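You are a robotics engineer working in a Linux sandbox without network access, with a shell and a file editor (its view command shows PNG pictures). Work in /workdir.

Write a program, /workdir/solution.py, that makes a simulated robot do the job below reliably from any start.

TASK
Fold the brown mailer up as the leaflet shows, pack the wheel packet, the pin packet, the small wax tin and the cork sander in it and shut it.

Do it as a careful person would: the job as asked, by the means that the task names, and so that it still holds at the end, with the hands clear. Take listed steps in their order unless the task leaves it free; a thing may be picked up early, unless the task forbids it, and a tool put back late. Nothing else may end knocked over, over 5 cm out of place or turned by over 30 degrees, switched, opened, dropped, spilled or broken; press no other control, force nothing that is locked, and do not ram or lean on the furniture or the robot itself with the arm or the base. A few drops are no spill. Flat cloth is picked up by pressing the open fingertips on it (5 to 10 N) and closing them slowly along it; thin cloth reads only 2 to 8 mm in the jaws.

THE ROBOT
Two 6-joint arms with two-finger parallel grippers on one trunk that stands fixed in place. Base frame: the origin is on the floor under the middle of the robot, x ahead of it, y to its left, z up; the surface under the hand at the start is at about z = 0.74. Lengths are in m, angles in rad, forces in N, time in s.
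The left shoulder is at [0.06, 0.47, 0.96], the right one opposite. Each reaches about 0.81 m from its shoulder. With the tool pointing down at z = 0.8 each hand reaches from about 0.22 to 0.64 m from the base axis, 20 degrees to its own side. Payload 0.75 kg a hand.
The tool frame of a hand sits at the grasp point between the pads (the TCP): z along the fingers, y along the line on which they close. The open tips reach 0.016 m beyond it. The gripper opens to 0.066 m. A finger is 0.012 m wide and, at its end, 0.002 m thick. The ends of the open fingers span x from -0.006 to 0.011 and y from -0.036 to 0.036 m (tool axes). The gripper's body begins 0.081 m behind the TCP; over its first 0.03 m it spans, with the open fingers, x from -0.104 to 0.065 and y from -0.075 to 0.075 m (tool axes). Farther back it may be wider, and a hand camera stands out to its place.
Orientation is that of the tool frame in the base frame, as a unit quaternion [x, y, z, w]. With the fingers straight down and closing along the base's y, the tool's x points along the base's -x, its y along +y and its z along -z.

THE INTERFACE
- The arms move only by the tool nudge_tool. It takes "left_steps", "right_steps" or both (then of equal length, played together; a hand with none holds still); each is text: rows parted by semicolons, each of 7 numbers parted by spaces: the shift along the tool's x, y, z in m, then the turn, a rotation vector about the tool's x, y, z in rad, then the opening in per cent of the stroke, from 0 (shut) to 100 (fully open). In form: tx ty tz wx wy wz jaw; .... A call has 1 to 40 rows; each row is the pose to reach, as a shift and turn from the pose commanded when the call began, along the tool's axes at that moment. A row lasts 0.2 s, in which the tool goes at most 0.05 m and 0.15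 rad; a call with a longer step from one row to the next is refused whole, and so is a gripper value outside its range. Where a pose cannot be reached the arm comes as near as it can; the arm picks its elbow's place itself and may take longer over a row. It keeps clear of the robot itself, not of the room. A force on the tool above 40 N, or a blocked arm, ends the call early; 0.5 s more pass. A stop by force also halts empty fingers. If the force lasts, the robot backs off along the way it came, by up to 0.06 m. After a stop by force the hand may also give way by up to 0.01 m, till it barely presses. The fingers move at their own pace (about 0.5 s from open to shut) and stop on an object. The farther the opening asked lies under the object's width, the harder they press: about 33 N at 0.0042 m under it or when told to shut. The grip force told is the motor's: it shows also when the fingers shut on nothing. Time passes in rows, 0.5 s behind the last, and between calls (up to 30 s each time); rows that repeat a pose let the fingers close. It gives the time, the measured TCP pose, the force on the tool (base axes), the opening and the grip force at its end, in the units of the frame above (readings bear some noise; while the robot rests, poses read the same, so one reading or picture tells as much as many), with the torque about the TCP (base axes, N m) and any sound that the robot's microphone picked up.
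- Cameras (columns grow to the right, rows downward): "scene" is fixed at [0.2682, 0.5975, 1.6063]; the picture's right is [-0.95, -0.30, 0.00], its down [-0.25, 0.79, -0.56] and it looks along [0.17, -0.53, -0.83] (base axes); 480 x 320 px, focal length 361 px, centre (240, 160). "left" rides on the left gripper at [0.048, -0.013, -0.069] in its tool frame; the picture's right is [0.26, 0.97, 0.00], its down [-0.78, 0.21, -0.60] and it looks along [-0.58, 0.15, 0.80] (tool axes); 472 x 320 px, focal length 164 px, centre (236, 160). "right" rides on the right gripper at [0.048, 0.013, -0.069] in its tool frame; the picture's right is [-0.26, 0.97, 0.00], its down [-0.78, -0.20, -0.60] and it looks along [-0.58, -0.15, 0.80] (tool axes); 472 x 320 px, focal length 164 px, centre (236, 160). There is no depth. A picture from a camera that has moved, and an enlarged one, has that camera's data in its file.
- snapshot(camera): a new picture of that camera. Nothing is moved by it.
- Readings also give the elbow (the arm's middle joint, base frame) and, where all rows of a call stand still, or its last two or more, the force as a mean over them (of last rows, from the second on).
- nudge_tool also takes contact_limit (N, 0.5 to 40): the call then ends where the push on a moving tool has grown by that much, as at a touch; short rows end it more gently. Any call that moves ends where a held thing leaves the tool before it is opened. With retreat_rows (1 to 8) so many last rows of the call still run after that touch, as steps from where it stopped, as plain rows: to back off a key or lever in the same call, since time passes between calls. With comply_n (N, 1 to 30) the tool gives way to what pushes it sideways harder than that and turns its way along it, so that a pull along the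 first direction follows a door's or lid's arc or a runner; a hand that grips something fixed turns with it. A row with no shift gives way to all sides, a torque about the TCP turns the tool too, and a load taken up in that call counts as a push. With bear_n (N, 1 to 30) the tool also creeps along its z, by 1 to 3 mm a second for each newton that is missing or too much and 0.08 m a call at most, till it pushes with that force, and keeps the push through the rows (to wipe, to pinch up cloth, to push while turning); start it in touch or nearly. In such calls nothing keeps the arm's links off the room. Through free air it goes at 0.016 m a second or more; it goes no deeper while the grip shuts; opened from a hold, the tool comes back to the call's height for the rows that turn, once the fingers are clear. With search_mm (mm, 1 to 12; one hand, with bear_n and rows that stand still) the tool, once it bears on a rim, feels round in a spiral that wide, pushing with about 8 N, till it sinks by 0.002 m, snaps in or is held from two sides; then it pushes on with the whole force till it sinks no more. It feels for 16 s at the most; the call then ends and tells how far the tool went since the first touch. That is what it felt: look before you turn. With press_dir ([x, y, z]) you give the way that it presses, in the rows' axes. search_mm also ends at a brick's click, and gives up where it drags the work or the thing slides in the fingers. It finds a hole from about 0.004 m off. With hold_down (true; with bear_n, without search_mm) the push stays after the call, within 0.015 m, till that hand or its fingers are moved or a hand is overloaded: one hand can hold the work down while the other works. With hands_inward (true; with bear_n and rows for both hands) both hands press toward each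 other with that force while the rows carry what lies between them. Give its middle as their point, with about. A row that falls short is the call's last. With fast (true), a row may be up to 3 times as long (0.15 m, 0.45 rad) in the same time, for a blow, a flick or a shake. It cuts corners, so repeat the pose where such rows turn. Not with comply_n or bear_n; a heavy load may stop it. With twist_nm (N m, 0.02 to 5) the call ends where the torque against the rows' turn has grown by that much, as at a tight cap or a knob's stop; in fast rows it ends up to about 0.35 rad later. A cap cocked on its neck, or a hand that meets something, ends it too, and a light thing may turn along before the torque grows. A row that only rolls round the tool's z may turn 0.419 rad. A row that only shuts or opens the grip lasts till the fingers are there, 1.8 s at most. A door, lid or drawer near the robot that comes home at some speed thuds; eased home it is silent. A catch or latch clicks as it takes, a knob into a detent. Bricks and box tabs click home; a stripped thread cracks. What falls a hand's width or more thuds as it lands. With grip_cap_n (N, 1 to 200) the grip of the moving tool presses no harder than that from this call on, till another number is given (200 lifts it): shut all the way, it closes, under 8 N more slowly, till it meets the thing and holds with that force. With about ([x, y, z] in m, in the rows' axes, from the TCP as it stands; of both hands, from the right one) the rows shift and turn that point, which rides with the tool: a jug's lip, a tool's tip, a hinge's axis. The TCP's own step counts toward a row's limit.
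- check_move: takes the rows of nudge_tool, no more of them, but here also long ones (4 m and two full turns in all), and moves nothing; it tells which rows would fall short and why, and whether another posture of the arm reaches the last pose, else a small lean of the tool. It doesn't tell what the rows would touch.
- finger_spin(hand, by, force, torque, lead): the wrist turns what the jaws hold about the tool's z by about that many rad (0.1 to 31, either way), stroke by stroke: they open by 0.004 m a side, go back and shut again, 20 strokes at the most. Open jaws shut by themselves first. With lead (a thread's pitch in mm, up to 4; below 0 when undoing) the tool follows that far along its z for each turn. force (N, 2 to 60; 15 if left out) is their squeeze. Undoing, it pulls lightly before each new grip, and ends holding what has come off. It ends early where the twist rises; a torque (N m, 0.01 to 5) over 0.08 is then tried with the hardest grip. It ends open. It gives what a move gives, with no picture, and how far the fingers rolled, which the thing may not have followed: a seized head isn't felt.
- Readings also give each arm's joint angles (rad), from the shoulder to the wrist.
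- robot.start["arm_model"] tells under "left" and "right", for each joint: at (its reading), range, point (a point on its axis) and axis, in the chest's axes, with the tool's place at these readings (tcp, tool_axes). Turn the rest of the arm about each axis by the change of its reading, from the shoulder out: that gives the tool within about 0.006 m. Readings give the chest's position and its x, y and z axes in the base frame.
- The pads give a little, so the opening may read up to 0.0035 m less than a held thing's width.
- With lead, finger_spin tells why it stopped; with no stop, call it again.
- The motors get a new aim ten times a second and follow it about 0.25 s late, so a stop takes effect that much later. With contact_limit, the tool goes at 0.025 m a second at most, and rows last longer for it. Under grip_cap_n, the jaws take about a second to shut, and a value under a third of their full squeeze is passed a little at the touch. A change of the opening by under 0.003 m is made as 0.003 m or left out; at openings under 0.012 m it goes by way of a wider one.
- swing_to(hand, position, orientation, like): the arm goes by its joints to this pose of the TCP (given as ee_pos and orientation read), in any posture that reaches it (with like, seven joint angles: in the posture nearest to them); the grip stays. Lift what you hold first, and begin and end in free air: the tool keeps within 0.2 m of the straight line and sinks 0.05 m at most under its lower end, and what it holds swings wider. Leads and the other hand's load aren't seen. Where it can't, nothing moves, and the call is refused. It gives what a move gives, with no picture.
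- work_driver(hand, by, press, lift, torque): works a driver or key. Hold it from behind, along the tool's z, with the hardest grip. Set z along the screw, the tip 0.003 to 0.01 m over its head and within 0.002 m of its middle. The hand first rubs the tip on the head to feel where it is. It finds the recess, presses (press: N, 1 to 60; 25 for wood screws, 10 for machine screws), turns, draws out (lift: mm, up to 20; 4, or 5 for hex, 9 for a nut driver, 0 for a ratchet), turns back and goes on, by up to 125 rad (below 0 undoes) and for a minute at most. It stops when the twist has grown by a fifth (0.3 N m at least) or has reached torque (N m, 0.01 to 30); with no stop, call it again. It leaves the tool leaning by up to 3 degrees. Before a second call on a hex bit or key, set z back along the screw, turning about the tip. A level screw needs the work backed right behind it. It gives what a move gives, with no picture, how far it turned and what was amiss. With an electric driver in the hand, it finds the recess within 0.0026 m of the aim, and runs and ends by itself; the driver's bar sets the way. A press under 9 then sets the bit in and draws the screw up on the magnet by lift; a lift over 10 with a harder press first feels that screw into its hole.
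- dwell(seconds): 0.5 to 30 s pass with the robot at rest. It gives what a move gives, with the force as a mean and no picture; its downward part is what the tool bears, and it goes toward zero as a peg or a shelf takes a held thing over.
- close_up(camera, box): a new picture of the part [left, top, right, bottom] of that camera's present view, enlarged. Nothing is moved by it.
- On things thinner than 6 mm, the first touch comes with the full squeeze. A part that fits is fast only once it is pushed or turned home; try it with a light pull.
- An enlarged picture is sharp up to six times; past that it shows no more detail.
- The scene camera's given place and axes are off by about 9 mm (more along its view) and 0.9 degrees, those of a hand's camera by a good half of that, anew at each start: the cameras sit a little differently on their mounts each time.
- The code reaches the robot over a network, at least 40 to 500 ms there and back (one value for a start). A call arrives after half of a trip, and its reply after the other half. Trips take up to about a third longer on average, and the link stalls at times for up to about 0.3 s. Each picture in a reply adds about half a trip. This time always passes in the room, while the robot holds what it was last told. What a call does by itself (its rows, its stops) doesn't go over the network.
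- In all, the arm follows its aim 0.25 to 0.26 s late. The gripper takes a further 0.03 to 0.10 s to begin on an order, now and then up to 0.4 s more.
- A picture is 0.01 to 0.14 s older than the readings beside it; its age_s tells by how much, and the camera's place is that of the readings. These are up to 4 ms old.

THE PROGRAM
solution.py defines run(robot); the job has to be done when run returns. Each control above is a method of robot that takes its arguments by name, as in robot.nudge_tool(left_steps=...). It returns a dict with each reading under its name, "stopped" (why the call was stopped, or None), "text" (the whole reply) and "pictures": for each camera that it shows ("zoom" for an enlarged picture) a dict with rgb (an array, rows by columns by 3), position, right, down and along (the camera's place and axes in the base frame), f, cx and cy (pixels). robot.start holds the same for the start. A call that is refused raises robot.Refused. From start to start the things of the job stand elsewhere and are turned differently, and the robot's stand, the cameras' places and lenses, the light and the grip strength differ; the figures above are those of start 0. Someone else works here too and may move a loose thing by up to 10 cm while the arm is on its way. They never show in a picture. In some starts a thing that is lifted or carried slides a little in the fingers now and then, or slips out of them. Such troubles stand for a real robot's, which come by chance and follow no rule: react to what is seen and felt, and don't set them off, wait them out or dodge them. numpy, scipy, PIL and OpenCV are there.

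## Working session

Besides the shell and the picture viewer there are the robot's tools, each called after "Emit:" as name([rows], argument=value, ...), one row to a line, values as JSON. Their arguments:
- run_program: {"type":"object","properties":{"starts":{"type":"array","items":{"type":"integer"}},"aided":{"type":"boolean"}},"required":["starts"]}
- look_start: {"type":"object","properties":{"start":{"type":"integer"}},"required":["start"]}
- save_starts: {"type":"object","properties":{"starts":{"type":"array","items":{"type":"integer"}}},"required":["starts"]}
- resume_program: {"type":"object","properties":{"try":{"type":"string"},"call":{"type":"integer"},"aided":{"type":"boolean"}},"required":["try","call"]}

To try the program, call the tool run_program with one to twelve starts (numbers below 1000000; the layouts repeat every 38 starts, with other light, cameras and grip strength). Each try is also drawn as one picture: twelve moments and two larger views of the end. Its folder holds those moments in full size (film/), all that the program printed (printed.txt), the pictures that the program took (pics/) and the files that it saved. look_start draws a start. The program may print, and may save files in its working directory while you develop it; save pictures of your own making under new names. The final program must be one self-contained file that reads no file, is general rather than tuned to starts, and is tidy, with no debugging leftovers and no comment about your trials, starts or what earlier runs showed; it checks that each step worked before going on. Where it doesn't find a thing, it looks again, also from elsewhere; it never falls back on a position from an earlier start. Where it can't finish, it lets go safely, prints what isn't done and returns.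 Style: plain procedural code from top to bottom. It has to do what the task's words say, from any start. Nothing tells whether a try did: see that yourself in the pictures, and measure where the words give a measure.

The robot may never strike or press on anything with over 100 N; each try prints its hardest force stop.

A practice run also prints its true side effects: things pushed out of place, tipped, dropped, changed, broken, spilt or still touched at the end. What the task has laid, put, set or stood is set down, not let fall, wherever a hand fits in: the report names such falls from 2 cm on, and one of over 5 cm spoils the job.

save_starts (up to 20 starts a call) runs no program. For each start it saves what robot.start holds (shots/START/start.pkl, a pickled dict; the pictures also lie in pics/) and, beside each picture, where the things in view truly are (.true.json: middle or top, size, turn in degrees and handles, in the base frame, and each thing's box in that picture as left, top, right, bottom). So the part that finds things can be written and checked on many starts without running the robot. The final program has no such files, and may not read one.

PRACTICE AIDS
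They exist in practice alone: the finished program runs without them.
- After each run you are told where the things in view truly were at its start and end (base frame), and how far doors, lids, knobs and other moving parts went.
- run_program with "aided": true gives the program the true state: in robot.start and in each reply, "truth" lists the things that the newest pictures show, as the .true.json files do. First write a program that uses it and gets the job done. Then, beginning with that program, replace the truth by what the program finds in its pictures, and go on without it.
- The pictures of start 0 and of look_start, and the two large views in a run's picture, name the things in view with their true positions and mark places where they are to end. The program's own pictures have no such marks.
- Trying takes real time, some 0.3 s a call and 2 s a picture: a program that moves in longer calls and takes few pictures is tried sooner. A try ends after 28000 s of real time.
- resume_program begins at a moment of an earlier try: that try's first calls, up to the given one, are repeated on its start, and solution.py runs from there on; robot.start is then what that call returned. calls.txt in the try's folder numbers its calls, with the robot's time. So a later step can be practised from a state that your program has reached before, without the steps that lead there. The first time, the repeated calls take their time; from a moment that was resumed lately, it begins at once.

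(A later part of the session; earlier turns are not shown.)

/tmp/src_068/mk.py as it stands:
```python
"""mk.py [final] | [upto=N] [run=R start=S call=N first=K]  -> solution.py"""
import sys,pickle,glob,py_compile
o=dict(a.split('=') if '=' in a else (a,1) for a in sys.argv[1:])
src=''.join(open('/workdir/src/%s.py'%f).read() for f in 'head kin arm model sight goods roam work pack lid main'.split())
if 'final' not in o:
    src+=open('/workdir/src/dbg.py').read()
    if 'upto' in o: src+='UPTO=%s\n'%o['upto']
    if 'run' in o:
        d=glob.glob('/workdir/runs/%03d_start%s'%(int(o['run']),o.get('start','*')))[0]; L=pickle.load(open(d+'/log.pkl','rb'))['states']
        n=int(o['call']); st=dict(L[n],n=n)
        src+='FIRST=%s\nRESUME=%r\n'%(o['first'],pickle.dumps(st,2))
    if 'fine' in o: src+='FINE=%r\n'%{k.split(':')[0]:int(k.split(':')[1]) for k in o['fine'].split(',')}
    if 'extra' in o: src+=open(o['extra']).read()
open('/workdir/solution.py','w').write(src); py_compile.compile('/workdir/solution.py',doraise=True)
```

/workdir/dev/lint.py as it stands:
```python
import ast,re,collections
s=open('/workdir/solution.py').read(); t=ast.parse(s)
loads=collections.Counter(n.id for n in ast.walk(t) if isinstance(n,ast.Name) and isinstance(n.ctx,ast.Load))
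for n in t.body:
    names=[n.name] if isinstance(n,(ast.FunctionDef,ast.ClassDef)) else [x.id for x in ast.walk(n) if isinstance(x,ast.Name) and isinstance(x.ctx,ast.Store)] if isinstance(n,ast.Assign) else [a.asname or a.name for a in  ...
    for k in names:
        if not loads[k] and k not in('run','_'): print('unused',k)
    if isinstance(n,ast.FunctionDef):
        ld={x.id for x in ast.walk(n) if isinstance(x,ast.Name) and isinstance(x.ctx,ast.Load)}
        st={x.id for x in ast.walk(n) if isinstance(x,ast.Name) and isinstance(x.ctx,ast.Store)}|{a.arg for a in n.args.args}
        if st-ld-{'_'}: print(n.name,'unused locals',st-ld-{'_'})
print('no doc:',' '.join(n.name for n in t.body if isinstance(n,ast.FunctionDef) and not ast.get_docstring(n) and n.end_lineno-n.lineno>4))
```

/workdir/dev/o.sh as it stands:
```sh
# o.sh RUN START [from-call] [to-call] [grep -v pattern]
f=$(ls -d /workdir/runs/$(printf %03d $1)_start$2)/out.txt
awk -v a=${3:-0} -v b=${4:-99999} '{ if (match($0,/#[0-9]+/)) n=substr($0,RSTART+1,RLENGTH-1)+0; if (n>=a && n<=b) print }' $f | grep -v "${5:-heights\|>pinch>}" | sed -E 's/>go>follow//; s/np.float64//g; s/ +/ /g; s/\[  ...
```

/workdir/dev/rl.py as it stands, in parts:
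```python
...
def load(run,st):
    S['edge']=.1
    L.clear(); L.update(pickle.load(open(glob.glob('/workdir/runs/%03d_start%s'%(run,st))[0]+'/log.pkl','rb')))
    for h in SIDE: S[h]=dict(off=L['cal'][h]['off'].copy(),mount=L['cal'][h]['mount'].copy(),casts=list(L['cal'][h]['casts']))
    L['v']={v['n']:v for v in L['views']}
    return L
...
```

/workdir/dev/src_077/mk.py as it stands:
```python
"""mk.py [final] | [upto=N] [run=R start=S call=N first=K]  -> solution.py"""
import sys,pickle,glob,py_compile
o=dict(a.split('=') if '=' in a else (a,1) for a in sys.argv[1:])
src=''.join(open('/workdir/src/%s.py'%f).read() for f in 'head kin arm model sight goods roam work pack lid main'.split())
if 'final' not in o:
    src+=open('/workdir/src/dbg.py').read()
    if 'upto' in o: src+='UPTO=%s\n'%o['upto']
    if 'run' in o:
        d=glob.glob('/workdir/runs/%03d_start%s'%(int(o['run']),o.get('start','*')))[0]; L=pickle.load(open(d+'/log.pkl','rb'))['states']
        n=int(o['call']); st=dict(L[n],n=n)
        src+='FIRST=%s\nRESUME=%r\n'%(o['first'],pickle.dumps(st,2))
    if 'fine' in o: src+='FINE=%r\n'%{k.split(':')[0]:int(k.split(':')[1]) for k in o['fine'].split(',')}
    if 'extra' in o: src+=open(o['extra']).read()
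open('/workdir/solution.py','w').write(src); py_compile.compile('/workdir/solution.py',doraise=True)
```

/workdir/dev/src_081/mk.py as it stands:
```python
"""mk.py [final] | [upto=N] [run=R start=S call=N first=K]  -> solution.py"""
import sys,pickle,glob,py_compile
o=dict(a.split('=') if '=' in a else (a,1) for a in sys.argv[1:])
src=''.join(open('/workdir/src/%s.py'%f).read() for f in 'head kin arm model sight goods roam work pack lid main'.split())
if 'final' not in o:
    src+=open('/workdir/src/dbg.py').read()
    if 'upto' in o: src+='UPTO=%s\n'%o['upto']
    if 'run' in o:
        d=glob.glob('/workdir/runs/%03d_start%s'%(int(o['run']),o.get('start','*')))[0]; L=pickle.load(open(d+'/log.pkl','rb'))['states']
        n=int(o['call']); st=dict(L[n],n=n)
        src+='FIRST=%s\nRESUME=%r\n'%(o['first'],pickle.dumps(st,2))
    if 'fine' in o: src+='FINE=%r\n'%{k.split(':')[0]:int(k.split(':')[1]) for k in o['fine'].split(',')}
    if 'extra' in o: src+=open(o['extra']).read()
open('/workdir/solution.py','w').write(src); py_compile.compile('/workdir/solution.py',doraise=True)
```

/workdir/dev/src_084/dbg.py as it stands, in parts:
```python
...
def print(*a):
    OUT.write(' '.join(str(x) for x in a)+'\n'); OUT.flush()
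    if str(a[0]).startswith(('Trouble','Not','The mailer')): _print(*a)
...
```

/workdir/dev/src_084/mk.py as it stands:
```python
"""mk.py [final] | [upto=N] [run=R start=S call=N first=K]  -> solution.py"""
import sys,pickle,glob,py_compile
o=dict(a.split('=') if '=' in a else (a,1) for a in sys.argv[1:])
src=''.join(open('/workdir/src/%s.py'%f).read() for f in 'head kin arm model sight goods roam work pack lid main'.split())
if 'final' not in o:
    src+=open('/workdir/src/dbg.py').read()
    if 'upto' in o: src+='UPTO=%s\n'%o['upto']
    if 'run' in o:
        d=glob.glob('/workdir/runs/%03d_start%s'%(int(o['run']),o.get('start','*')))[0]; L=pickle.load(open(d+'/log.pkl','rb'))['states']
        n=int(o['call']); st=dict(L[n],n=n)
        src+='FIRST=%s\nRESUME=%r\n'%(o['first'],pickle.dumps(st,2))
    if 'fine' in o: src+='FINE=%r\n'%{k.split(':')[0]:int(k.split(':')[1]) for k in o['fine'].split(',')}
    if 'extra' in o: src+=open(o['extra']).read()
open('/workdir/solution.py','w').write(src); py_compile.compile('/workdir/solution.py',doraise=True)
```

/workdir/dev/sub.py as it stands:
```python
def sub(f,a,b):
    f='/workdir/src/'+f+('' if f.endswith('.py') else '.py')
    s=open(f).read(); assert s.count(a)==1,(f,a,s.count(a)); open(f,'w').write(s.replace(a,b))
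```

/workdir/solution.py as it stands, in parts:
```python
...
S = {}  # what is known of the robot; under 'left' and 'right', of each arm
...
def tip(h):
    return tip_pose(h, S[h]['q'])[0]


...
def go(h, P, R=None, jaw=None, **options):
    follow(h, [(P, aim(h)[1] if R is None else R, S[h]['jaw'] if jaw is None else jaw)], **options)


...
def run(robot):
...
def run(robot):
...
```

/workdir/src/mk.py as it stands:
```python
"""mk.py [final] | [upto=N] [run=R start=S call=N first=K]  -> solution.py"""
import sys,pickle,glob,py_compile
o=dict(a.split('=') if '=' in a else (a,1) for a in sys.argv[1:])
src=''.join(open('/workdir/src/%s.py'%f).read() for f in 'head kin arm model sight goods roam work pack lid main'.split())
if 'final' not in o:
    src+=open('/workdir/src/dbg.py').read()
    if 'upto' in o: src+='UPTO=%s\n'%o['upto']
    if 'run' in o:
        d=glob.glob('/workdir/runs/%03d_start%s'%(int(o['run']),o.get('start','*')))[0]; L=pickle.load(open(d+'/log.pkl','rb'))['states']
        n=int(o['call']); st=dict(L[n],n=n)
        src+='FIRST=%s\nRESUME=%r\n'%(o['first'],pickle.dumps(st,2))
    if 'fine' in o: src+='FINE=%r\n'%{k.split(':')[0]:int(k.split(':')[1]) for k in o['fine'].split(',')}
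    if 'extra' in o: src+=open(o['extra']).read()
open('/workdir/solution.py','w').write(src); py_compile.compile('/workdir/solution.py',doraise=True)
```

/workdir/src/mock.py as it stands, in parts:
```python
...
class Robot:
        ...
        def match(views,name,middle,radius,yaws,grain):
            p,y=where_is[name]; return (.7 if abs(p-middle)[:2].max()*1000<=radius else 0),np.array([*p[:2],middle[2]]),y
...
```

```bash
cd /workdir && W=170 dev/o.sh 85 22 710 960 | grep 'reach_round\|MATCH.* 1 30\|STEP\|Trouble\|move_thing>go\|move_thing r\|move_thing l' | head -70
```

```text
#715 MATCH pin packet 1 30 0.73 [458. -225. 774.] 134 err [ 0. -4. 0.] 0
 #716 move_thing>reach_round r [-525. -209.2 44.6] F1,0,2 g42.0 | box 3 2 1 y0 t0 pin p=[-495. -216. 25.] y-41 t0 
#718 MATCH pin packet 1 30 0.42 [466. -199. 774.] 140 err [-1. -6. 0.] 2
 #719 move_thing r [-517.1 -200.4 71.3] F0,1,-4 g42.0 | box 3 2 1 y0 t0 
#734 MATCH pin packet 1 30 0.69 [467. -196. 774.] 138 err [ 0. -3. 0.] -0
 #735 move_thing>reach_round r [-496.6 -209.8 44.1] F1,0,2 g42.0 | box 3 2 1 y0 t0 
#737 MATCH pin packet 1 30 0.56 [467. -197. 774.] 138 err [ 0. -4. 0.] -0
 #738 move_thing>reach_round r [-498.7 -215.4 25.1] F-4,3,2 g37.0 | box 3 2 1 y0 t0 
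#758 MATCH pin packet 1 30 0.93 [347. 120. 758.] 46 err [0. -3. 0.] 0
 #759 move_thing>reach_round l [-229.4 -23.2 28. ] F-6,-10,-3 g65.5 | box 3 2 1 y0 t0 
#761 MATCH pin packet 1 30 0.89 [346. 121. 758.] 46 err [-1. -2. 0.] 0
 #762 move_thing>reach_round l [-225.2 -19.8 15.2] F-4,-7,-1 g65.5 | box 3 2 1 y0 t0 
 #763 move_thing l [-236.5 -37.6 52.4] F5,10,0 g65.5 | box 3 2 1 y0 t0 
#782 MATCH pin packet 1 30 0.92 [347. 120. 758.] 47 err [0. -3. 0.] 2
 #783 move_thing>reach_round l [-229.6 -27.2 27.9] F-6,-9,-3 g65.5 | box 2 2 1 y0 t0 
#785 MATCH pin packet 1 30 0.90 [346. 121. 758.] 44 err [-1. -2. 0.] -1
 #786 move_thing>reach_round l [-226.2 -17.4 8.2] F-6,-9,-3 g65.5 | box 2 2 1 y0 t0 
#808 STEP pack wheel packet
#833 MATCH wheel packet 1 30 0.78 [517. -184. 774.] 122 err [ 0. -4. 0.] 0
 #834 move_thing>reach_round r [-466.8 -256.8 42.3] F2,-1,1 g56.1 | box 3 2 1 y0 t0 
#836 MATCH wheel packet 1 30 0.61 [516. -184. 774.] 122 err [-1. -4. 0.] 0
 #837 move_thing>reach_round r [-471.6 -260.8 23.3] F1,-1,2 g50.0 | box 3 2 1 y0 t0 
#857 MATCH wheel packet 1 30 0.90 [347. 122. 758.] 44 err [-1. -2. 0.] 0
 #858 move_thing>reach_round l [-222.5 -17.8 26.6] F0,0,2 g65.7 | box 3 2 1 y0 t0 
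#860 MATCH wheel packet 1 30 0.82 [347. 122. 758.] 44 err [-1. -2. 0.] 0
 #861 move_thing>reach_round l [-223.3 -16.4 7.7] F-1,0,2 g65.7 | box 3 2 1 y0 t0 
#882 STEP pack cork sander
#907 MATCH cork sander 1 30 0.61 [402. -151. 774.] 116 err [-1. -3. 0.] 0
 #908 move_thing>reach_round r [-464.9 -140.2 45.8] F2,0,2 g46.2 | box 3 2 1 y0 t0 
#910 MATCH cork sander 1 30 0.58 [402. -150. 774.] 112 err [-1. -2. 0.] -2
 #911 move_thing>reach_round r [-470.4 -143.5 24.9] F2,0,1 g41.2 | box 3 2 1 y0 t0 
#931 MATCH cork sander 1 30 0.89 [346. 119. 758.] 44 err [0. -2. 0.] -0
 #932 move_thing>reach_round l [-224.1 -17.1 27.2] F-1,0,1 g65.5 | box 3 2 1 y0 t0 
#934 MATCH cork sander 1 30 0.80 [345. 120. 758.] 44 err [-1. -1. 0.] -0
 #935 move_thing>reach_round l [-225.2 -17.2 8.3] F0,0,1 g61.5 | box 3 2 1 y0 t0 
```

```bash
cd /workdir && cat > /tmp/c.py <<'EOF'
import glob,re,numpy as np
rows=[]
for f in sorted(glob.glob('/workdir/runs/08[014]_start*/out.txt')):
    L=open(f).read().split('\n'); name=None; truth={}
    for i,l in enumerate(L):
        m=re.match(r'#\d+ STEP pack (.*)',l)
        if m: name=m[1]
        if re.search(r'#\d+ move_thing l',l) and 'move_thing>grip' in L[i+1]:
            v=lambda s:np.array([float(x) for x in re.search(r'\[([^\]]*)\]',s)[1].split()])
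            a,b,c=v(L[i-1]),v(l),v(L[i+1])
            # last true place of the thing
            k=[x for x in L[:i] if name[:5]+'=' in x]
            k2=[x for x in L[i+1:i+3] if name[:5]+'=' in x]
            rows.append((f.split('/')[3],name[:5],a,b,c,bool(k2)))
for n in('small','pin p','wheel','cork '):
    r=[x for x in rows if x[1]==n]
    z=np.array([x[3][2] for x in r]); du=np.array([x[2][0]-x[3][0] for x in r])
    print(n,len(r),'z',np.sort(z)[-6:],'u(20mm)-u(0)',np.round(np.percentile(du,[5,50,95]),1),'thing shifted >3mm at grip:',sum(x[5] for x in r))
EOF
python3 /tmp/c.py
```

```text
Traceback (most recent call last):
  File "/tmp/c.py", line 18, in <module>
    print(n,len(r),'z',np.sort(z)[-6:],'u(20mm)-u(0)',np.round(np.percentile(du,[5,50,95]),1),'thing shifted >3mm at grip:',sum(x[5] for x in r))
                                                               ~~~~~~~~~~~~~^^^^^^^^^^^^^^
IndexError: index -1 is out of bounds for axis 0 with size 0
```

```bash
cd /workdir && sed -i "s/r'#\\\\d+ move_thing l'/r'#\\\\d+ move_thing +l'/; s/    z=np.array/    if not r: print(n,'none'); continue\n    z=np.array/" /tmp/c.py; grep -n 'move_thing' /tmp/c.py | head -3; grep -m6 -A1 'move_thing l' runs/084_start14/out.txt | cut -c1-120; python3 /tmp/c.py
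```

```text
8:        if re.search(r'#\d+ move_thing +l',l) and 'move_thing>grip' in L[i+1]:
small none
pin p none
wheel none
cork  none
```

```bash
cd /workdir && sed -i "s/r'#\\\\d+ move_thing +l'/r'#\\\\d+ (pack>)?move_thing(>go)?(>follow)? +l'/" /tmp/c.py; grep -m8 'move_thing' runs/084_start14/out.txt | cut -c1-120; python3 /tmp/c.py
```

```text
  #688 move_thing>go>follow r [-441.9 -100.    43.3] F0,0,2 g60.1 | box 1 6 -0 y1 t0  
  #689 move_thing>go>follow r [-438.2 -103.4   25.4] F-6,3,1 g53.8 | box 1 6 -0 y1 t0  
  #690 move_thing>grip r [-436.9 -104.4   25.2] F-6,2,2 g38.6 | box 1 6 -0 y1 t0  
  #691 move_thing>grip r [-436.6 -104.6   25.2] F-5,2,2 g38.6 | box 1 6 -0 y1 t0  
  #692 move_thing>follow r [-254.7   18.6   49.7] F-14,2,1 g38.6 | box 1 6 -0 y1 t0 small=[-252.   23.   48.] y-15 t1 
  #693 move_thing>follow r [-253.8   15.4    9.7] F4,0,9 g38.6 | box 1 6 -0 y1 t0 small=[-252.   20.    9.] y-14 t0 
  #694 move_thing>grip r [-254.    15.8   10.3] F-4,0,0 g45.6 | box 1 6 -0 y1 t0  
  #695 move_thing>away>go>follow r [-268.3   15.2   86.4] F13,-2,0 g45.6 | box 1 6 -0 y1 t0  
small 58 z [12.2 12.3 12.3 12.7 12.9 13.2] u(20mm)-u(0) [-1.8  0.4  2.9] thing shifted >3mm at grip: 6
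pin p 58 z [13.7 13.9 14.2 14.7 15.5 16. ] u(20mm)-u(0) [-6.6  0.7  2.9] thing shifted >3mm at grip: 4
wheel 59 z [11.8 11.9 12.  12.1 12.5 12.8] u(20mm)-u(0) [-3.6 -0.4  2. ] thing shifted >3mm at grip: 6
cork  58 z [12.1 12.2 12.2 13.  13.3 14.1] u(20mm)-u(0) [-3.2  0.1  2.9] thing shifted >3mm at grip: 5
```

```bash
cd /workdir && sed -i "s/move_thing(>go)?(>follow)? +l/move_thing>go>follow +l/" /tmp/c.py;  python3 /tmp/c.py; grep -h -B1 -A3 'move_thing>go>follow l' runs/08[014]_start*/out.txt | grep -B2 'move_thing>grip l.*pin p=' | cut -c1-140 | head -20
```

```text
small 29 z [ 9.7  9.8  9.9 10.3 10.9 11.8] u(20mm)-u(0) [-2.5 -0.6  2.5] thing shifted >3mm at grip: 1
pin p 29 z [12.1 12.1 12.9 13.5 13.6 13.7] u(20mm)-u(0) [-7.2 -2.7  1.4] thing shifted >3mm at grip: 0
wheel 30 z [9.1 9.1 9.3 9.3 9.4 9.9] u(20mm)-u(0) [-3.8 -2.   1.5] thing shifted >3mm at grip: 1
cork  29 z [8.9 9.1 9.1 9.1 9.4 9.5] u(20mm)-u(0) [-3.4 -1.7  1. ] thing shifted >3mm at grip: 0
```

```bash
cd /workdir && cat > /tmp/c2.py <<'EOF'
import pickle,numpy as np
G={}; exec(open('/tmp/before.py').read(),G)
L=pickle.load(open('/workdir/runs/085_start22/log.pkl','rb'))
np.set_printoptions(precision=3,suppress=True,linewidth=200)
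for v in L['views']:
    if 'reach_round' in v['chain'] and v['h']=='left': print(v['n'],v['q'])
for n,s in L['states'].items():
    if s['tag']=='step': print(n,s['S']['left']['trim'])
EOF
python3 /tmp/c2.py; grep -n '' runs/085_start22/calls.txt | sed -n '759,764p' | cut -c1-600; W=170 dev/o.sh 85 22 755 764
```

```text
758 [0.863 1.037 0.806 0.012 1.794 0.117]
761 [0.863 0.996 0.974 0.026 1.656 0.11 ]
782 [0.865 1.055 0.77  0.007 1.815 0.096]
785 [0.868 1.017 0.933 0.007 1.684 0.093]
857 [ 0.877  0.601  1.533 -0.017  1.08   0.112]
860 [ 0.879  0.658  1.564 -0.017  1.002  0.113]
931 [ 0.888  0.6    1.534 -0.023  1.082  0.12 ]
934 [ 0.878  0.654  1.569 -0.007  0.998  0.112]
690 [[-0.     0.002  0.005  0.002  0.004  0.003]
 [ 0.002  0.    -0.008 -0.001 -0.002  0.002]]
808 [[-0.002 -0.     0.002  0.002 -0.004 -0.001]
 [-0.001 -0.002  0.001  0.001 -0.003 -0.001]]
882 [[ 0.001  0.002 -0.     0.007  0.002  0.004]
 [-0.001 -0.    -0.009 -0.004  0.003 -0.002]]
759:759 1430.1 s nudge_tool
760:760 1431.2 s dwell
761:761 1431.4 s snapshot
762:762 1432.8 s nudge_tool
763:763 1434.3 s nudge_tool
764:764 1439.7 s nudge_tool
#755 MATCH pin packet 3 120 0.70 [346. 120. 758.] 50 err [-1. -3. 0.] 5
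#755 MATCH pin packet 3 120 0.36 [346. 126. 774.] 40 err [-1. 3. 16.] -5
#755 MATCH pin packet 3 10 0.88 [346. 121. 758.] 46 err [-1. -2. 0.] 0
#755 MATCH pin packet 3 120 0.65 [346. 122. 762.] 50 err [-1. -1. 4.] 5
#755 MATCH pin packet 3 120 0.33 [346. 126. 778.] 40 err [-1. 3. 20.] -5
#755 MATCH pin packet 3 10 0.77 [346. 121. 762.] 46 err [-1. -2. 4.] 0
#758 MATCH pin packet 1 30 0.93 [347. 120. 758.] 46 err [0. -3. 0.] 0
 #759 move_thing>reach_round l [-229.4 -23.2 28. ] F-6,-10,-3 g65.5 | box 3 2 1 y0 t0 
#761 MATCH pin packet 1 30 0.89 [346. 121. 758.] 46 err [-1. -2. 0.] 0
 #762 move_thing>reach_round l [-225.2 -19.8 15.2] F-4,-7,-1 g65.5 | box 3 2 1 y0 t0 
 #763 move_thing l [-236.5 -37.6 52.4] F5,10,0 g65.5 | box 3 2 1 y0 t0 
```

```bash
cd /workdir && cat > /tmp/c2.py <<'EOF'
import pickle,numpy as np
G={}; exec(open('/tmp/before.py').read(),G)
L=pickle.load(open('/workdir/runs/085_start22/log.pkl','rb'))
np.set_printoptions(precision=3,suppress=True,linewidth=200)
G['S'].update({h:dict(L['cal'][h]) for h in('left','right')})
for v in L['views']:
    if 'reach_round' in v['chain'] and v['h']=='left':
        G['BOX'].update(v['box']); P,R=G['tip_pose']('left',v['q']); name=[n for n in v['things']][-1]
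        G['THINGS'].update(v['things']); gp=G['grip_point'](name)
        k=0.05 if (P[2]-gp[2])>0.032 else 0.02
        want=G['reading_for']('left',gp-R[:,2]*k,R)
        print(v['n'],name,(P-G['W'](0,0,0))@G['box_frame']()[1]*1000,'miss',(P-(gp-R[:,2]*k))@G['box_frame']()[1]*1000,'dq',v['q']-want)
EOF
python3 /tmp/c2.py
```

```text
758 pin packet [-234.888  -36.525   52.876] miss [ 0.574  0.299 -0.196] dq [-0.001 -0.003  0.006 -0.    -0.004 -0.001]
761 pin packet [-229.194  -22.871   27.679] miss [-1.212  1.699  0.956] dq [ 0.003 -0.005  0.006  0.002 -0.002  0.003]
782 pin packet [-236.291  -39.381   53.082] miss [ 0.35  -0.907  0.068] dq [-0.001  0.003 -0.007 -0.001  0.003 -0.001]
785 pin packet [-229.449  -26.836   27.768] miss [-0.136 -0.685  1.107] dq [-0.     0.001 -0.006 -0.     0.005 -0.   ]
857 wheel packet [-225.008  -22.184   59.763] miss [-0.449 -0.742  0.875] dq [-0.     0.001 -0.005 -0.     0.004 -0.   ]
860 wheel packet [-222.454  -17.225   25.096] miss [ 1.203  2.665 -3.843] dq [ 0.001 -0.     0.016  0.    -0.016  0.001]
931 cork sander [-227.505  -19.574   59.748] miss [-0.195  0.736  0.87 ] dq [ 0.001 -0.003  0.002  0.     0.001  0.001]
934 cork sander [-223.427  -16.305   25.521] miss [ 2.484  2.563 -3.421] dq [-0.001 -0.003  0.019  0.    -0.017 -0.001]
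```

```bash
cd /workdir && cat > /tmp/e3.py <<'EOF'
from sub import sub
sub('pack','''        go(h, P - R[:, 2] * short, jaw=min(66, width + spare), step=step, learn=short > 0)
    return tip(h)[2] < P[2] + 0.005
''','''        free = S[h]['f'][2]
        go(h, P - R[:, 2] * short, jaw=min(66, width + spare), step=step, learn=True)
    if tip(h)[2] > P[2] + 0.004 and S[h]['f'][2] > free + 6:  # a fingertip has landed on it
        return False
    go(h, P)
    return True
''')
sub('main','''def run(robot):
''','''def run(robot):
    """Do the steps in turn; the first that can't be done ends the job."""
''')
EOF
dev/py.sh /tmp/e3.py && python3 src/mk.py final && python3 dev/lint.py; python3 src/mock.py 36 | tail -2; sed -n 1,140p solution.py
```

```text
no doc: 
   The mailer is folded, packed and shut.
ok 36 7fa560b2 1189 calls 182 pics 2028 s 14 cpu
"""Fold the roll-end mailer, pack the four goods in it and shut it.

Both arms are first calibrated on the flat blank. From then on a model of the mailer is fitted to the left hand's
pictures after each move. The left hand folds; the right one holds the mailer down and fetches the goods.
"""
import re
from itertools import product

import cv2
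import numpy as np
from scipy.ndimage import map_coordinates
from scipy.spatial import cKDTree
from scipy.spatial.transform import Rotation as Rot

UP = np.array([0, 0, 1.0])
S = {}  # what is known of the robot; under 'left' and 'right', of each arm


class Trouble(Exception):
    """A step did not go as planned."""


def unit(v):
    v = np.asarray(v, float)
    return v / np.linalg.norm(v)


def rotv(v):
    return cv2.Rodrigues(np.asarray(v, float).reshape(3, 1))[0]


def yawed(degrees):
    return rotv(UP * np.radians(degrees))


def turn_of(R):
    return Rot.from_matrix(R).as_rotvec()


def frame(z, y):
    """Tool axes with the fingers along z, closing as nearly as may be along y."""
    z = unit(z)
    y = unit(np.asarray(y, float) - z * np.dot(y, z))
    return np.column_stack([np.cross(y, z), y, z])


def leaning(way, tilt):
    """The direction that is tilted from straight down toward a level way."""
    return unit(np.asarray(way) * [1, 1, 0]) * np.sin(np.radians(tilt)) - UP * np.cos(np.radians(tilt))


def best_of(scored):
    return max(scored, key=lambda item: item[0])


def stages(table, n):
    """The rows of a table from its second on, with n steps from each to the next."""
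    table = np.array(table, float)
    return [a + (b - a) * k / n for a, b in zip(table, table[1:]) for k in range(1, n + 1)]


# ---------------------------------------------------------------- the arms

SIDE = {'left': 1, 'right': -1}
OTHER = {'left': 'right', 'right': 'left'}
UPPER, FORE, HAND = 0.3059, 0.2999, 0.1999  # the lengths of the links
BEND = 0.1962  # the upper arm's crook
TIP = np.array([0.0025, 0, 0.016])  # the middle between the fingertips, in tool axes
STIFF = np.array([250.0, 265, 227, 30, 100, 30])  # of the joints, in N m per rad
STROKE = 0.066


def shoulder(h):
    return np.array([0.06, 0.47 * SIDE[h], 0.96])


def joints(h, p, R):
    """Joint angles (six) for a TCP pose, or None when the wrist is out of reach."""
    w = p - HAND * R[:, 2] - shoulder(h)
    d = np.linalg.norm(w)
    if not 0.1 < d < UPPER + FORE - 0.001:
        return None
    az = np.arctan2(w[1], w[0])
    line = np.arctan2(np.hypot(w[0], w[1]), w[2])
    upper = line - np.arccos((UPPER ** 2 + d * d - FORE ** 2) / (2 * UPPER * d))
    fore = line + np.arccos((FORE ** 2 + d * d - UPPER ** 2) / (2 * FORE * d))
    M = (rotv([0, 0, az]) @ rotv([0, fore, 0])).T @ R
    roll, pitch, spin = np.arctan2(M[1, 2], M[0, 2]), np.arccos(np.clip(M[2, 2], -1, 1)), np.arctan2(M[2, 1], -M[2, 0])
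    k = -SIDE[h]
    return np.array([k * az, upper - BEND, fore - upper + BEND, k * roll, pitch, k * spin])


def pose_of(h, q):
    """The TCP's place and axes for six joint angles."""
    k = -SIDE[h]
    A = rotv([0, 0, k * q[0]])
    F = A @ rotv([0, q[1] + q[2], 0])
    R = F @ rotv([0, 0, k * q[3]]) @ rotv([0, q[4], 0]) @ rotv([0, 0, k * q[5]])
    return shoulder(h) + UPPER * (A @ rotv([0, q[1] + BEND, 0]))[:, 2] + FORE * F[:, 2] + HAND * R[:, 2], R


def jacobian(h, q):
    """Rows: TCP shift and turn (base axes) for a turn of each joint."""
    p, R = pose_of(h, q)
    J = np.zeros((6, 6))
    for j in range(6):
        p1, R1 = pose_of(h, q + 1e-6 * np.eye(6)[j])
        M = R1 @ R.T
        J[:, j] = np.r_[p1 - p, M[2, 1], M[0, 2], M[1, 0]] / 1e-6
    return J


def weight(q):
    """Gravity's moment on the shoulder, in kg m."""
    return 0.741 * np.sin(q[1] + BEND) + 0.453 * np.sin(q[1] + q[2]) + 0.09 * np.sin(q[1] + q[2] + q[4] * np.cos(q[3]))


def note_readings(reply):
    """Keep each arm's pose, joint angles, force and finger gap."""
    for h in SIDE:
        if h + '_ee_pos' in reply:
            a = S[h]
            a['p'] = np.array(reply[h + '_ee_pos'])
            a['R'] = Rot.from_quat(reply[h + '_orientation']).as_matrix()
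            a['q'] = np.delete(reply[h + '_joint angles'], 2)
            a['q'][:3] += np.linalg.lstsq(jacobian(h, a['q'])[:3, :3], a['p'] - pose_of(h, a['q'])[0], rcond=0.05)[0]
            a['f'] = np.array(reply.get(h + '_mean force', reply[h + '_ft_force']))
            a['gap'] = reply[h + '_finger_gap']
    return reply


def call(name, **args):
    """Use one of the robot's controls, and count the clicks that it hears."""
    try:
        reply = getattr(S['robot'], name)(**args)
    except S['robot'].Refused as refusal:
        raise Trouble('%s was refused: %s' % (name, refusal))
    S['clicks'] += sum(row.count('click') for row in reply['text'].split('\n') if row.startswith('heard'))
    return note_readings(reply)
```

```bash
cd /workdir && python3 src/mk.py final && rm -rf dev/src_086 && cp -r src dev/src_086 && cp solution.py dev/final_086.py && md5sum solution.py
```

```text
802f483e7cb9c519cff395351f3cb79c  solution.py
```

Emit:
run_program(starts=[1000,1001,1002,1003,1004,1005,1006,1007,1008,1009,1010,1011])

```text
start 1000: the program ran to its end; ended at 2107 s after 1104 calls; force stops 0; side effects: none; picture: runs/086_start1000/film.png
truly, at the start (base frame, m): brown mailer middle [0.334, 0.33, 0.741], turned -108.0 degrees; wheel packet middle [0.386, -0.112, 0.765], turned -132.0 degrees; brown mailer inside top [0.338, 0.329, 0.743], turned -108.0 degrees; pin packet middle [0.329, -0.067, 0.765], turned -119.0 degrees; small wax tin middle [0.442, -0.036, 0.765], turned 144.0 degrees; cork sander middle [0.384, 0.007, 0.765], turned -138.0 degrees; brown mailer front wall middle [0.253, 0.357, 0.741], turned to 0.0 degrees (shut 90.0, open 0.0); brown mailer back wall middle [0.415, 0.304, 0.741], turned to -0.0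 degrees (shut 90.0, open 0.0); brown mailer right outer wall middle [0.296, 0.214, 0.741], turned to -0.0 degrees (shut 90.0, open 0.0); brown mailer right front ear middle [0.218, 0.247, 0.741], turned to -0.0 degrees (shut 90.0, open 0.0); brown mailer right back ear middle [0.378, 0.195, 0.741], turned to 0.0 degrees (shut 90.0, open 0.0); brown mailer right wall top middle [0.286, 0.183, 0.741], turned to 0.0 degrees (shut 90.0, open 0.0); brown mailer left outer wall middle [0.372, 0.447, 0.741], turned to -0.0 degrees (shut 90.0, open 0.0); brown mailer left front ear middle [0.289, 0.466, 0.741], turned to -0.0 degrees (shut 90.0, open 0.0); brown mailer left back ear middle [0.449, 0.413, 0.741], turned to 0.0 degrees (shut 90.0, open 0.0); brown mailer right inner wall middle [0.276, 0.153, 0.741], turned to 0.0 degrees (shut 90.0, open 0.0)
truly, at the end (base frame, m): brown mailer left wall top middle [0.402, 0.316, 0.799], turned to 92.6 degrees (shut 90.0, open 0.0); brown mailer left outer wall middle [0.402, 0.319, 0.771], turned to 89.5 degrees (shut 90.0, open 0.0); brown mailer left lid wing middle [0.403, 0.307, 0.776], turned to 89.9 degrees (shut 90.0, open 0.0); goods board middle [0.387, -0.053, 0.748], turned 144.0 degrees; brown mailer lid middle [0.409, 0.226, 0.797], turned to 91.5 degrees (shut 90.0, open 0.0); brown mailer front wall middle [0.351, 0.222, 0.77], turned to 89.3 degrees (shut 90.0, open 0.0); brown mailer back wall middle [0.464, 0.229, 0.771], turned to 90.9 degrees (shut 90.0, open 0.0)
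truly, parts that move: brown mailer front wall turns from 90 (shut) to 0 (open) degrees: 0 at the start, 0 to 156.3 on the way, 89.3 at the end; brown mailer back wall turns from 90 (shut) to 0 (open) degrees: -0 at the start, -0.1 to 153 on the way, 90.9 at the end; brown mailer right outer wall turns from 90 (shut) to 0 (open) degrees: -0 at the start, -2.8 to 90.4 on the way, 89.5 at the end; brown mailer right front ear turns from 90 (shut) to 0 (open) degrees: -0 at the start, -57.5 to 119.2 on the way, 89.5 at the end; brown mailer right back ear turns from 90 (shut) to 0 (open) degrees: 0 at the start, -20.9 to 156.4 on the way, 89.5 at the end; brown mailer right wall top turns from 90 (shut) to 0 (open) degrees: 0 at the start, -0.5 to 99 on the way, 93.8 at the end; brown mailer left outer wall turns from 90 (shut) to 0 (open) degrees: -0 at the start, -0.1 to 90.4 on the way, 89.5 at the end; brown mailer left front ear turns from 90 (shut) to 0 (open) degrees: -0 at the start, -56.5 to 149.5 on the way, 89.5 at the end
The mailer is folded, packed and shut.

start 1001: the program ran to its end; ended at 2101 s after 1131 calls; force stops 0; side effects: none; picture: runs/086_start1001/film.png
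truly, at the start (base frame, m): brown mailer middle [0.311, 0.157, 0.741], turned -60.0 degrees; wheel packet middle [0.323, -0.129, 0.765], turned 101.0 degrees; brown mailer inside top [0.315, 0.159, 0.743], turned -60.0 degrees; pin packet middle [0.392, -0.11, 0.765], turned 114.0 degrees; small wax tin middle [0.35, -0.219, 0.765], turned 17.0 degrees; cork sander middle [0.419, -0.198, 0.765], turned 95.0 degrees; goods board middle [0.369, -0.165, 0.748], turned 17.0 degrees; brown mailer right outer wall middle [0.373, 0.051, 0.741], turned to -0.0 degrees (shut 90.0, open 0.0); brown mailer right wall top middle [0.389, 0.023, 0.741], turned to 0.0 degrees (shut 90.0, open 0.0); brown mailer right back ear middle [0.442, 0.099, 0.741], turned to 0.0 degrees (shut 90.0, open 0.0); brown mailer right front ear middle [0.296, 0.015, 0.741], turned to -0.0 degrees (shut 90.0, open 0.0); brown mailer right inner wall middle [0.405, -0.005, 0.741], turned to 0.0 degrees (shut 90.0, open 0.0); brown mailer front wall middle [0.237, 0.114, 0.741], turned to 0.0 degrees (shut 90.0, open 0.0); brown mailer back wall middle [0.385, 0.2, 0.741], turned to -0.0 degrees (shut 90.0, open 0.0); brown mailer right lid wing middle [0.51, 0.153, 0.741], turned to 0.0 degrees (shut 90.0, open 0.0); brown mailer lid middle [0.458, 0.242, 0.741], turned to -0.0 degrees (shut 90.0, open 0.0)
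truly, at the end (base frame, m): goods board middle [0.369, -0.165, 0.748], turned 17.0 degrees; brown mailer left wall top middle [0.416, 0.309, 0.799], turned to 92.7 degrees (shut 90.0, open 0.0); brown mailer left outer wall middle [0.415, 0.313, 0.771], turned to 89.5 degrees (shut 90.0, open 0.0); brown mailer left inner wall middle [0.416, 0.306, 0.771], turned to 86.6 degrees (shut 90.0, open 0.0); brown mailer lid middle [0.425, 0.22, 0.797], turned to 91.5 degrees (shut 90.0, open 0.0); brown mailer front wall middle [0.367, 0.214, 0.77], turned to 89.3 degrees (shut 90.0, open 0.0); brown mailer back wall middle [0.48, 0.225, 0.771], turned to 91.0 degrees (shut 90.0, open 0.0)
truly, parts that move: brown mailer right outer wall turns from 90 (shut) to 0 (open) degrees: -0 at the start, -3.8 to 90.4 on the way, 89.5 at the end; brown mailer right wall top turns from 90 (shut) to 0 (open) degrees: 0 at the start, -0.5 to 98.5 on the way, 93.6 at the end; brown mailer right back ear turns from 90 (shut) to 0 (open) degrees: 0 at the start, -21.1 to 160.9 on the way, 89.5 at the end; brown mailer right front ear turns from 90 (shut) to 0 (open) degrees: -0 at the start, -55.4 to 121.3 on the way, 89.5 at the end; brown mailer right inner wall turns from 90 (shut) to 0 (open) degrees: 0 at the start, 0 to 110.4 on the way, 85.7 at the end; brown mailer front wall turns from 90 (shut) to 0 (open) degrees: 0 at the start, 0 to 155.7 on the way, 89.3 at the end; brown mailer back wall turns from 90 (shut) to 0 (open) degrees: -0 at the start, -0.3 to 153.3 on the way, 91 at the end; brown mailer right lid wing turns from 90 (shut) to 0 (open) degrees: 0 at the start, 0 to 157.3 on the way, 91.5 at the end
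The mailer is folded, packed and shut.

start 1002: the program ran to its end; ended at 2255 s after 1139 calls; force stops 0; side effects: none; picture: runs/086_start1002/film.png
truly, at the start (base frame, m): brown mailer middle [0.351, 0.218, 0.741], turned -63.0 degrees; wheel packet middle [0.473, -0.106, 0.765], turned -6.0 degrees; brown mailer inside top [0.355, 0.22, 0.743], turned -63.0 degrees; pin packet middle [0.471, -0.178, 0.765], turned 7.0 degrees; small wax tin middle [0.379, -0.106, 0.765], turned -90.0 degrees; cork sander middle [0.379, -0.178, 0.765], turned -12.0 degrees; brown mailer right outer wall middle [0.406, 0.109, 0.741], turned to -0.0 degrees (shut 90.0, open 0.0); brown mailer right wall top middle [0.421, 0.08, 0.741], turned to 0.0 degrees (shut 90.0, open 0.0); brown mailer right back ear middle [0.478, 0.154, 0.741], turned to 0.0 degrees (shut 90.0, open 0.0); brown mailer back wall middle [0.427, 0.257, 0.741], turned to -0.0 degrees (shut 90.0, open 0.0); brown mailer right front ear middle [0.328, 0.078, 0.741], turned to -0.0 degrees (shut 90.0, open 0.0); brown mailer front wall middle [0.275, 0.18, 0.741], turned to 0.0 degrees (shut 90.0, open 0.0); brown mailer right inner wall middle [0.435, 0.052, 0.741], turned to 0.0 degrees (shut 90.0, open 0.0); brown mailer right lid wing middle [0.55, 0.203, 0.741], turned to 0.0 degrees (shut 90.0, open 0.0); brown mailer lid middle [0.502, 0.295, 0.741], turned to -0.0 degrees (shut 90.0, open 0.0); brown mailer left outer wall middle [0.296, 0.328, 0.741], turned to -0.0 degrees (shut 90.0, open 0.0)
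truly, at the end (base frame, m): goods board middle [0.425, -0.14, 0.748], turned -90.0 degrees; brown mailer left wall top middle [0.404, 0.319, 0.799], turned to 92.8 degrees (shut 90.0, open 0.0); brown mailer left outer wall middle [0.404, 0.323, 0.771], turned to 89.5 degrees (shut 90.0, open 0.0); brown mailer left inner wall middle [0.405, 0.316, 0.771], turned to 86.5 degrees (shut 90.0, open 0.0); brown mailer left lid wing middle [0.406, 0.311, 0.776], turned to 90.7 degrees (shut 90.0, open 0.0); brown mailer lid middle [0.414, 0.23, 0.797], turned to 91.5 degrees (shut 90.0, open 0.0); brown mailer front wall middle [0.357, 0.224, 0.77], turned to 89.3 degrees (shut 90.0, open 0.0); brown mailer back wall middle [0.47, 0.236, 0.771], turned to 91.0 degrees (shut 90.0, open 0.0)
truly, parts that move: brown mailer right outer wall turns from 90 (shut) to 0 (open) degrees: -0 at the start, -2.4 to 90.5 on the way, 89.6 at the end; brown mailer right wall top turns from 90 (shut) to 0 (open) degrees: 0 at the start, -0.5 to 98.4 on the way, 94.5 at the end; brown mailer right back ear turns from 90 (shut) to 0 (open) degrees: 0 at the start, -23.4 to 156.3 on the way, 89.5 at the end; brown mailer back wall turns from 90 (shut) to 0 (open) degrees: -0 at the start, -0.1 to 154.1 on the way, 91 at the end; brown mailer right front ear turns from 90 (shut) to 0 (open) degrees: -0 at the start, -59.4 to 118.4 on the way, 89.5 at the end; brown mailer front wall turns from 90 (shut) to 0 (open) degrees: 0 at the start, 0 to 156.9 on the way, 89.3 at the end; brown mailer right inner wall turns from 90 (shut) to 0 (open) degrees: 0 at the start, -0.1 to 109.7 on the way, 84.7 at the end; brown mailer right lid wing turns from 90 (shut) to 0 (open) degrees: 0 at the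 start, 0 to 155.8 on the way, 88.9 at the end
The mailer is folded, packed and shut.

start 1003: the program ran to its end; ended at 2233 s after 1132 calls; force stops 0; side effects: none; picture: runs/086_start1003/film.png
truly, at the start (base frame, m): brown mailer middle [0.373, 0.309, 0.741], turned -96.0 degrees; wheel packet middle [0.47, -0.017, 0.765], turned -2.0 degrees; brown mailer inside top [0.377, 0.309, 0.743], turned -96.0 degrees; pin packet middle [0.473, -0.089, 0.765], turned 11.0 degrees; small wax tin middle [0.376, -0.024, 0.765], turned -86.0 degrees; cork sander middle [0.382, -0.095, 0.765], turned -8.0 degrees; brown mailer left back ear middle [0.469, 0.414, 0.741], turned to 0.0 degrees (shut 90.0, open 0.0); brown mailer left outer wall middle [0.387, 0.431, 0.741], turned to -0.0 degrees (shut 90.0, open 0.0); brown mailer left wall top middle [0.39, 0.463, 0.741], turned to 0.0 degrees (shut 90.0, open 0.0); brown mailer back wall middle [0.459, 0.3, 0.741], turned to -0.0 degrees (shut 90.0, open 0.0); brown mailer left lid wing middle [0.554, 0.394, 0.741], turned to 0.0 degrees (shut 90.0, open 0.0); brown mailer left inner wall middle [0.393, 0.495, 0.741], turned to 0.0 degrees (shut 90.0, open 0.0); brown mailer lid middle [0.542, 0.291, 0.741], turned to -0.0 degrees (shut 90.0, open 0.0); goods board middle [0.425, -0.054, 0.748], turned -86.0 degrees; brown mailer left front ear middle [0.302, 0.432, 0.741], turned to -0.0 degrees (shut 90.0, open 0.0); brown mailer front wall middle [0.289, 0.318, 0.741], turned to 0.0 degrees (shut 90.0, open 0.0)
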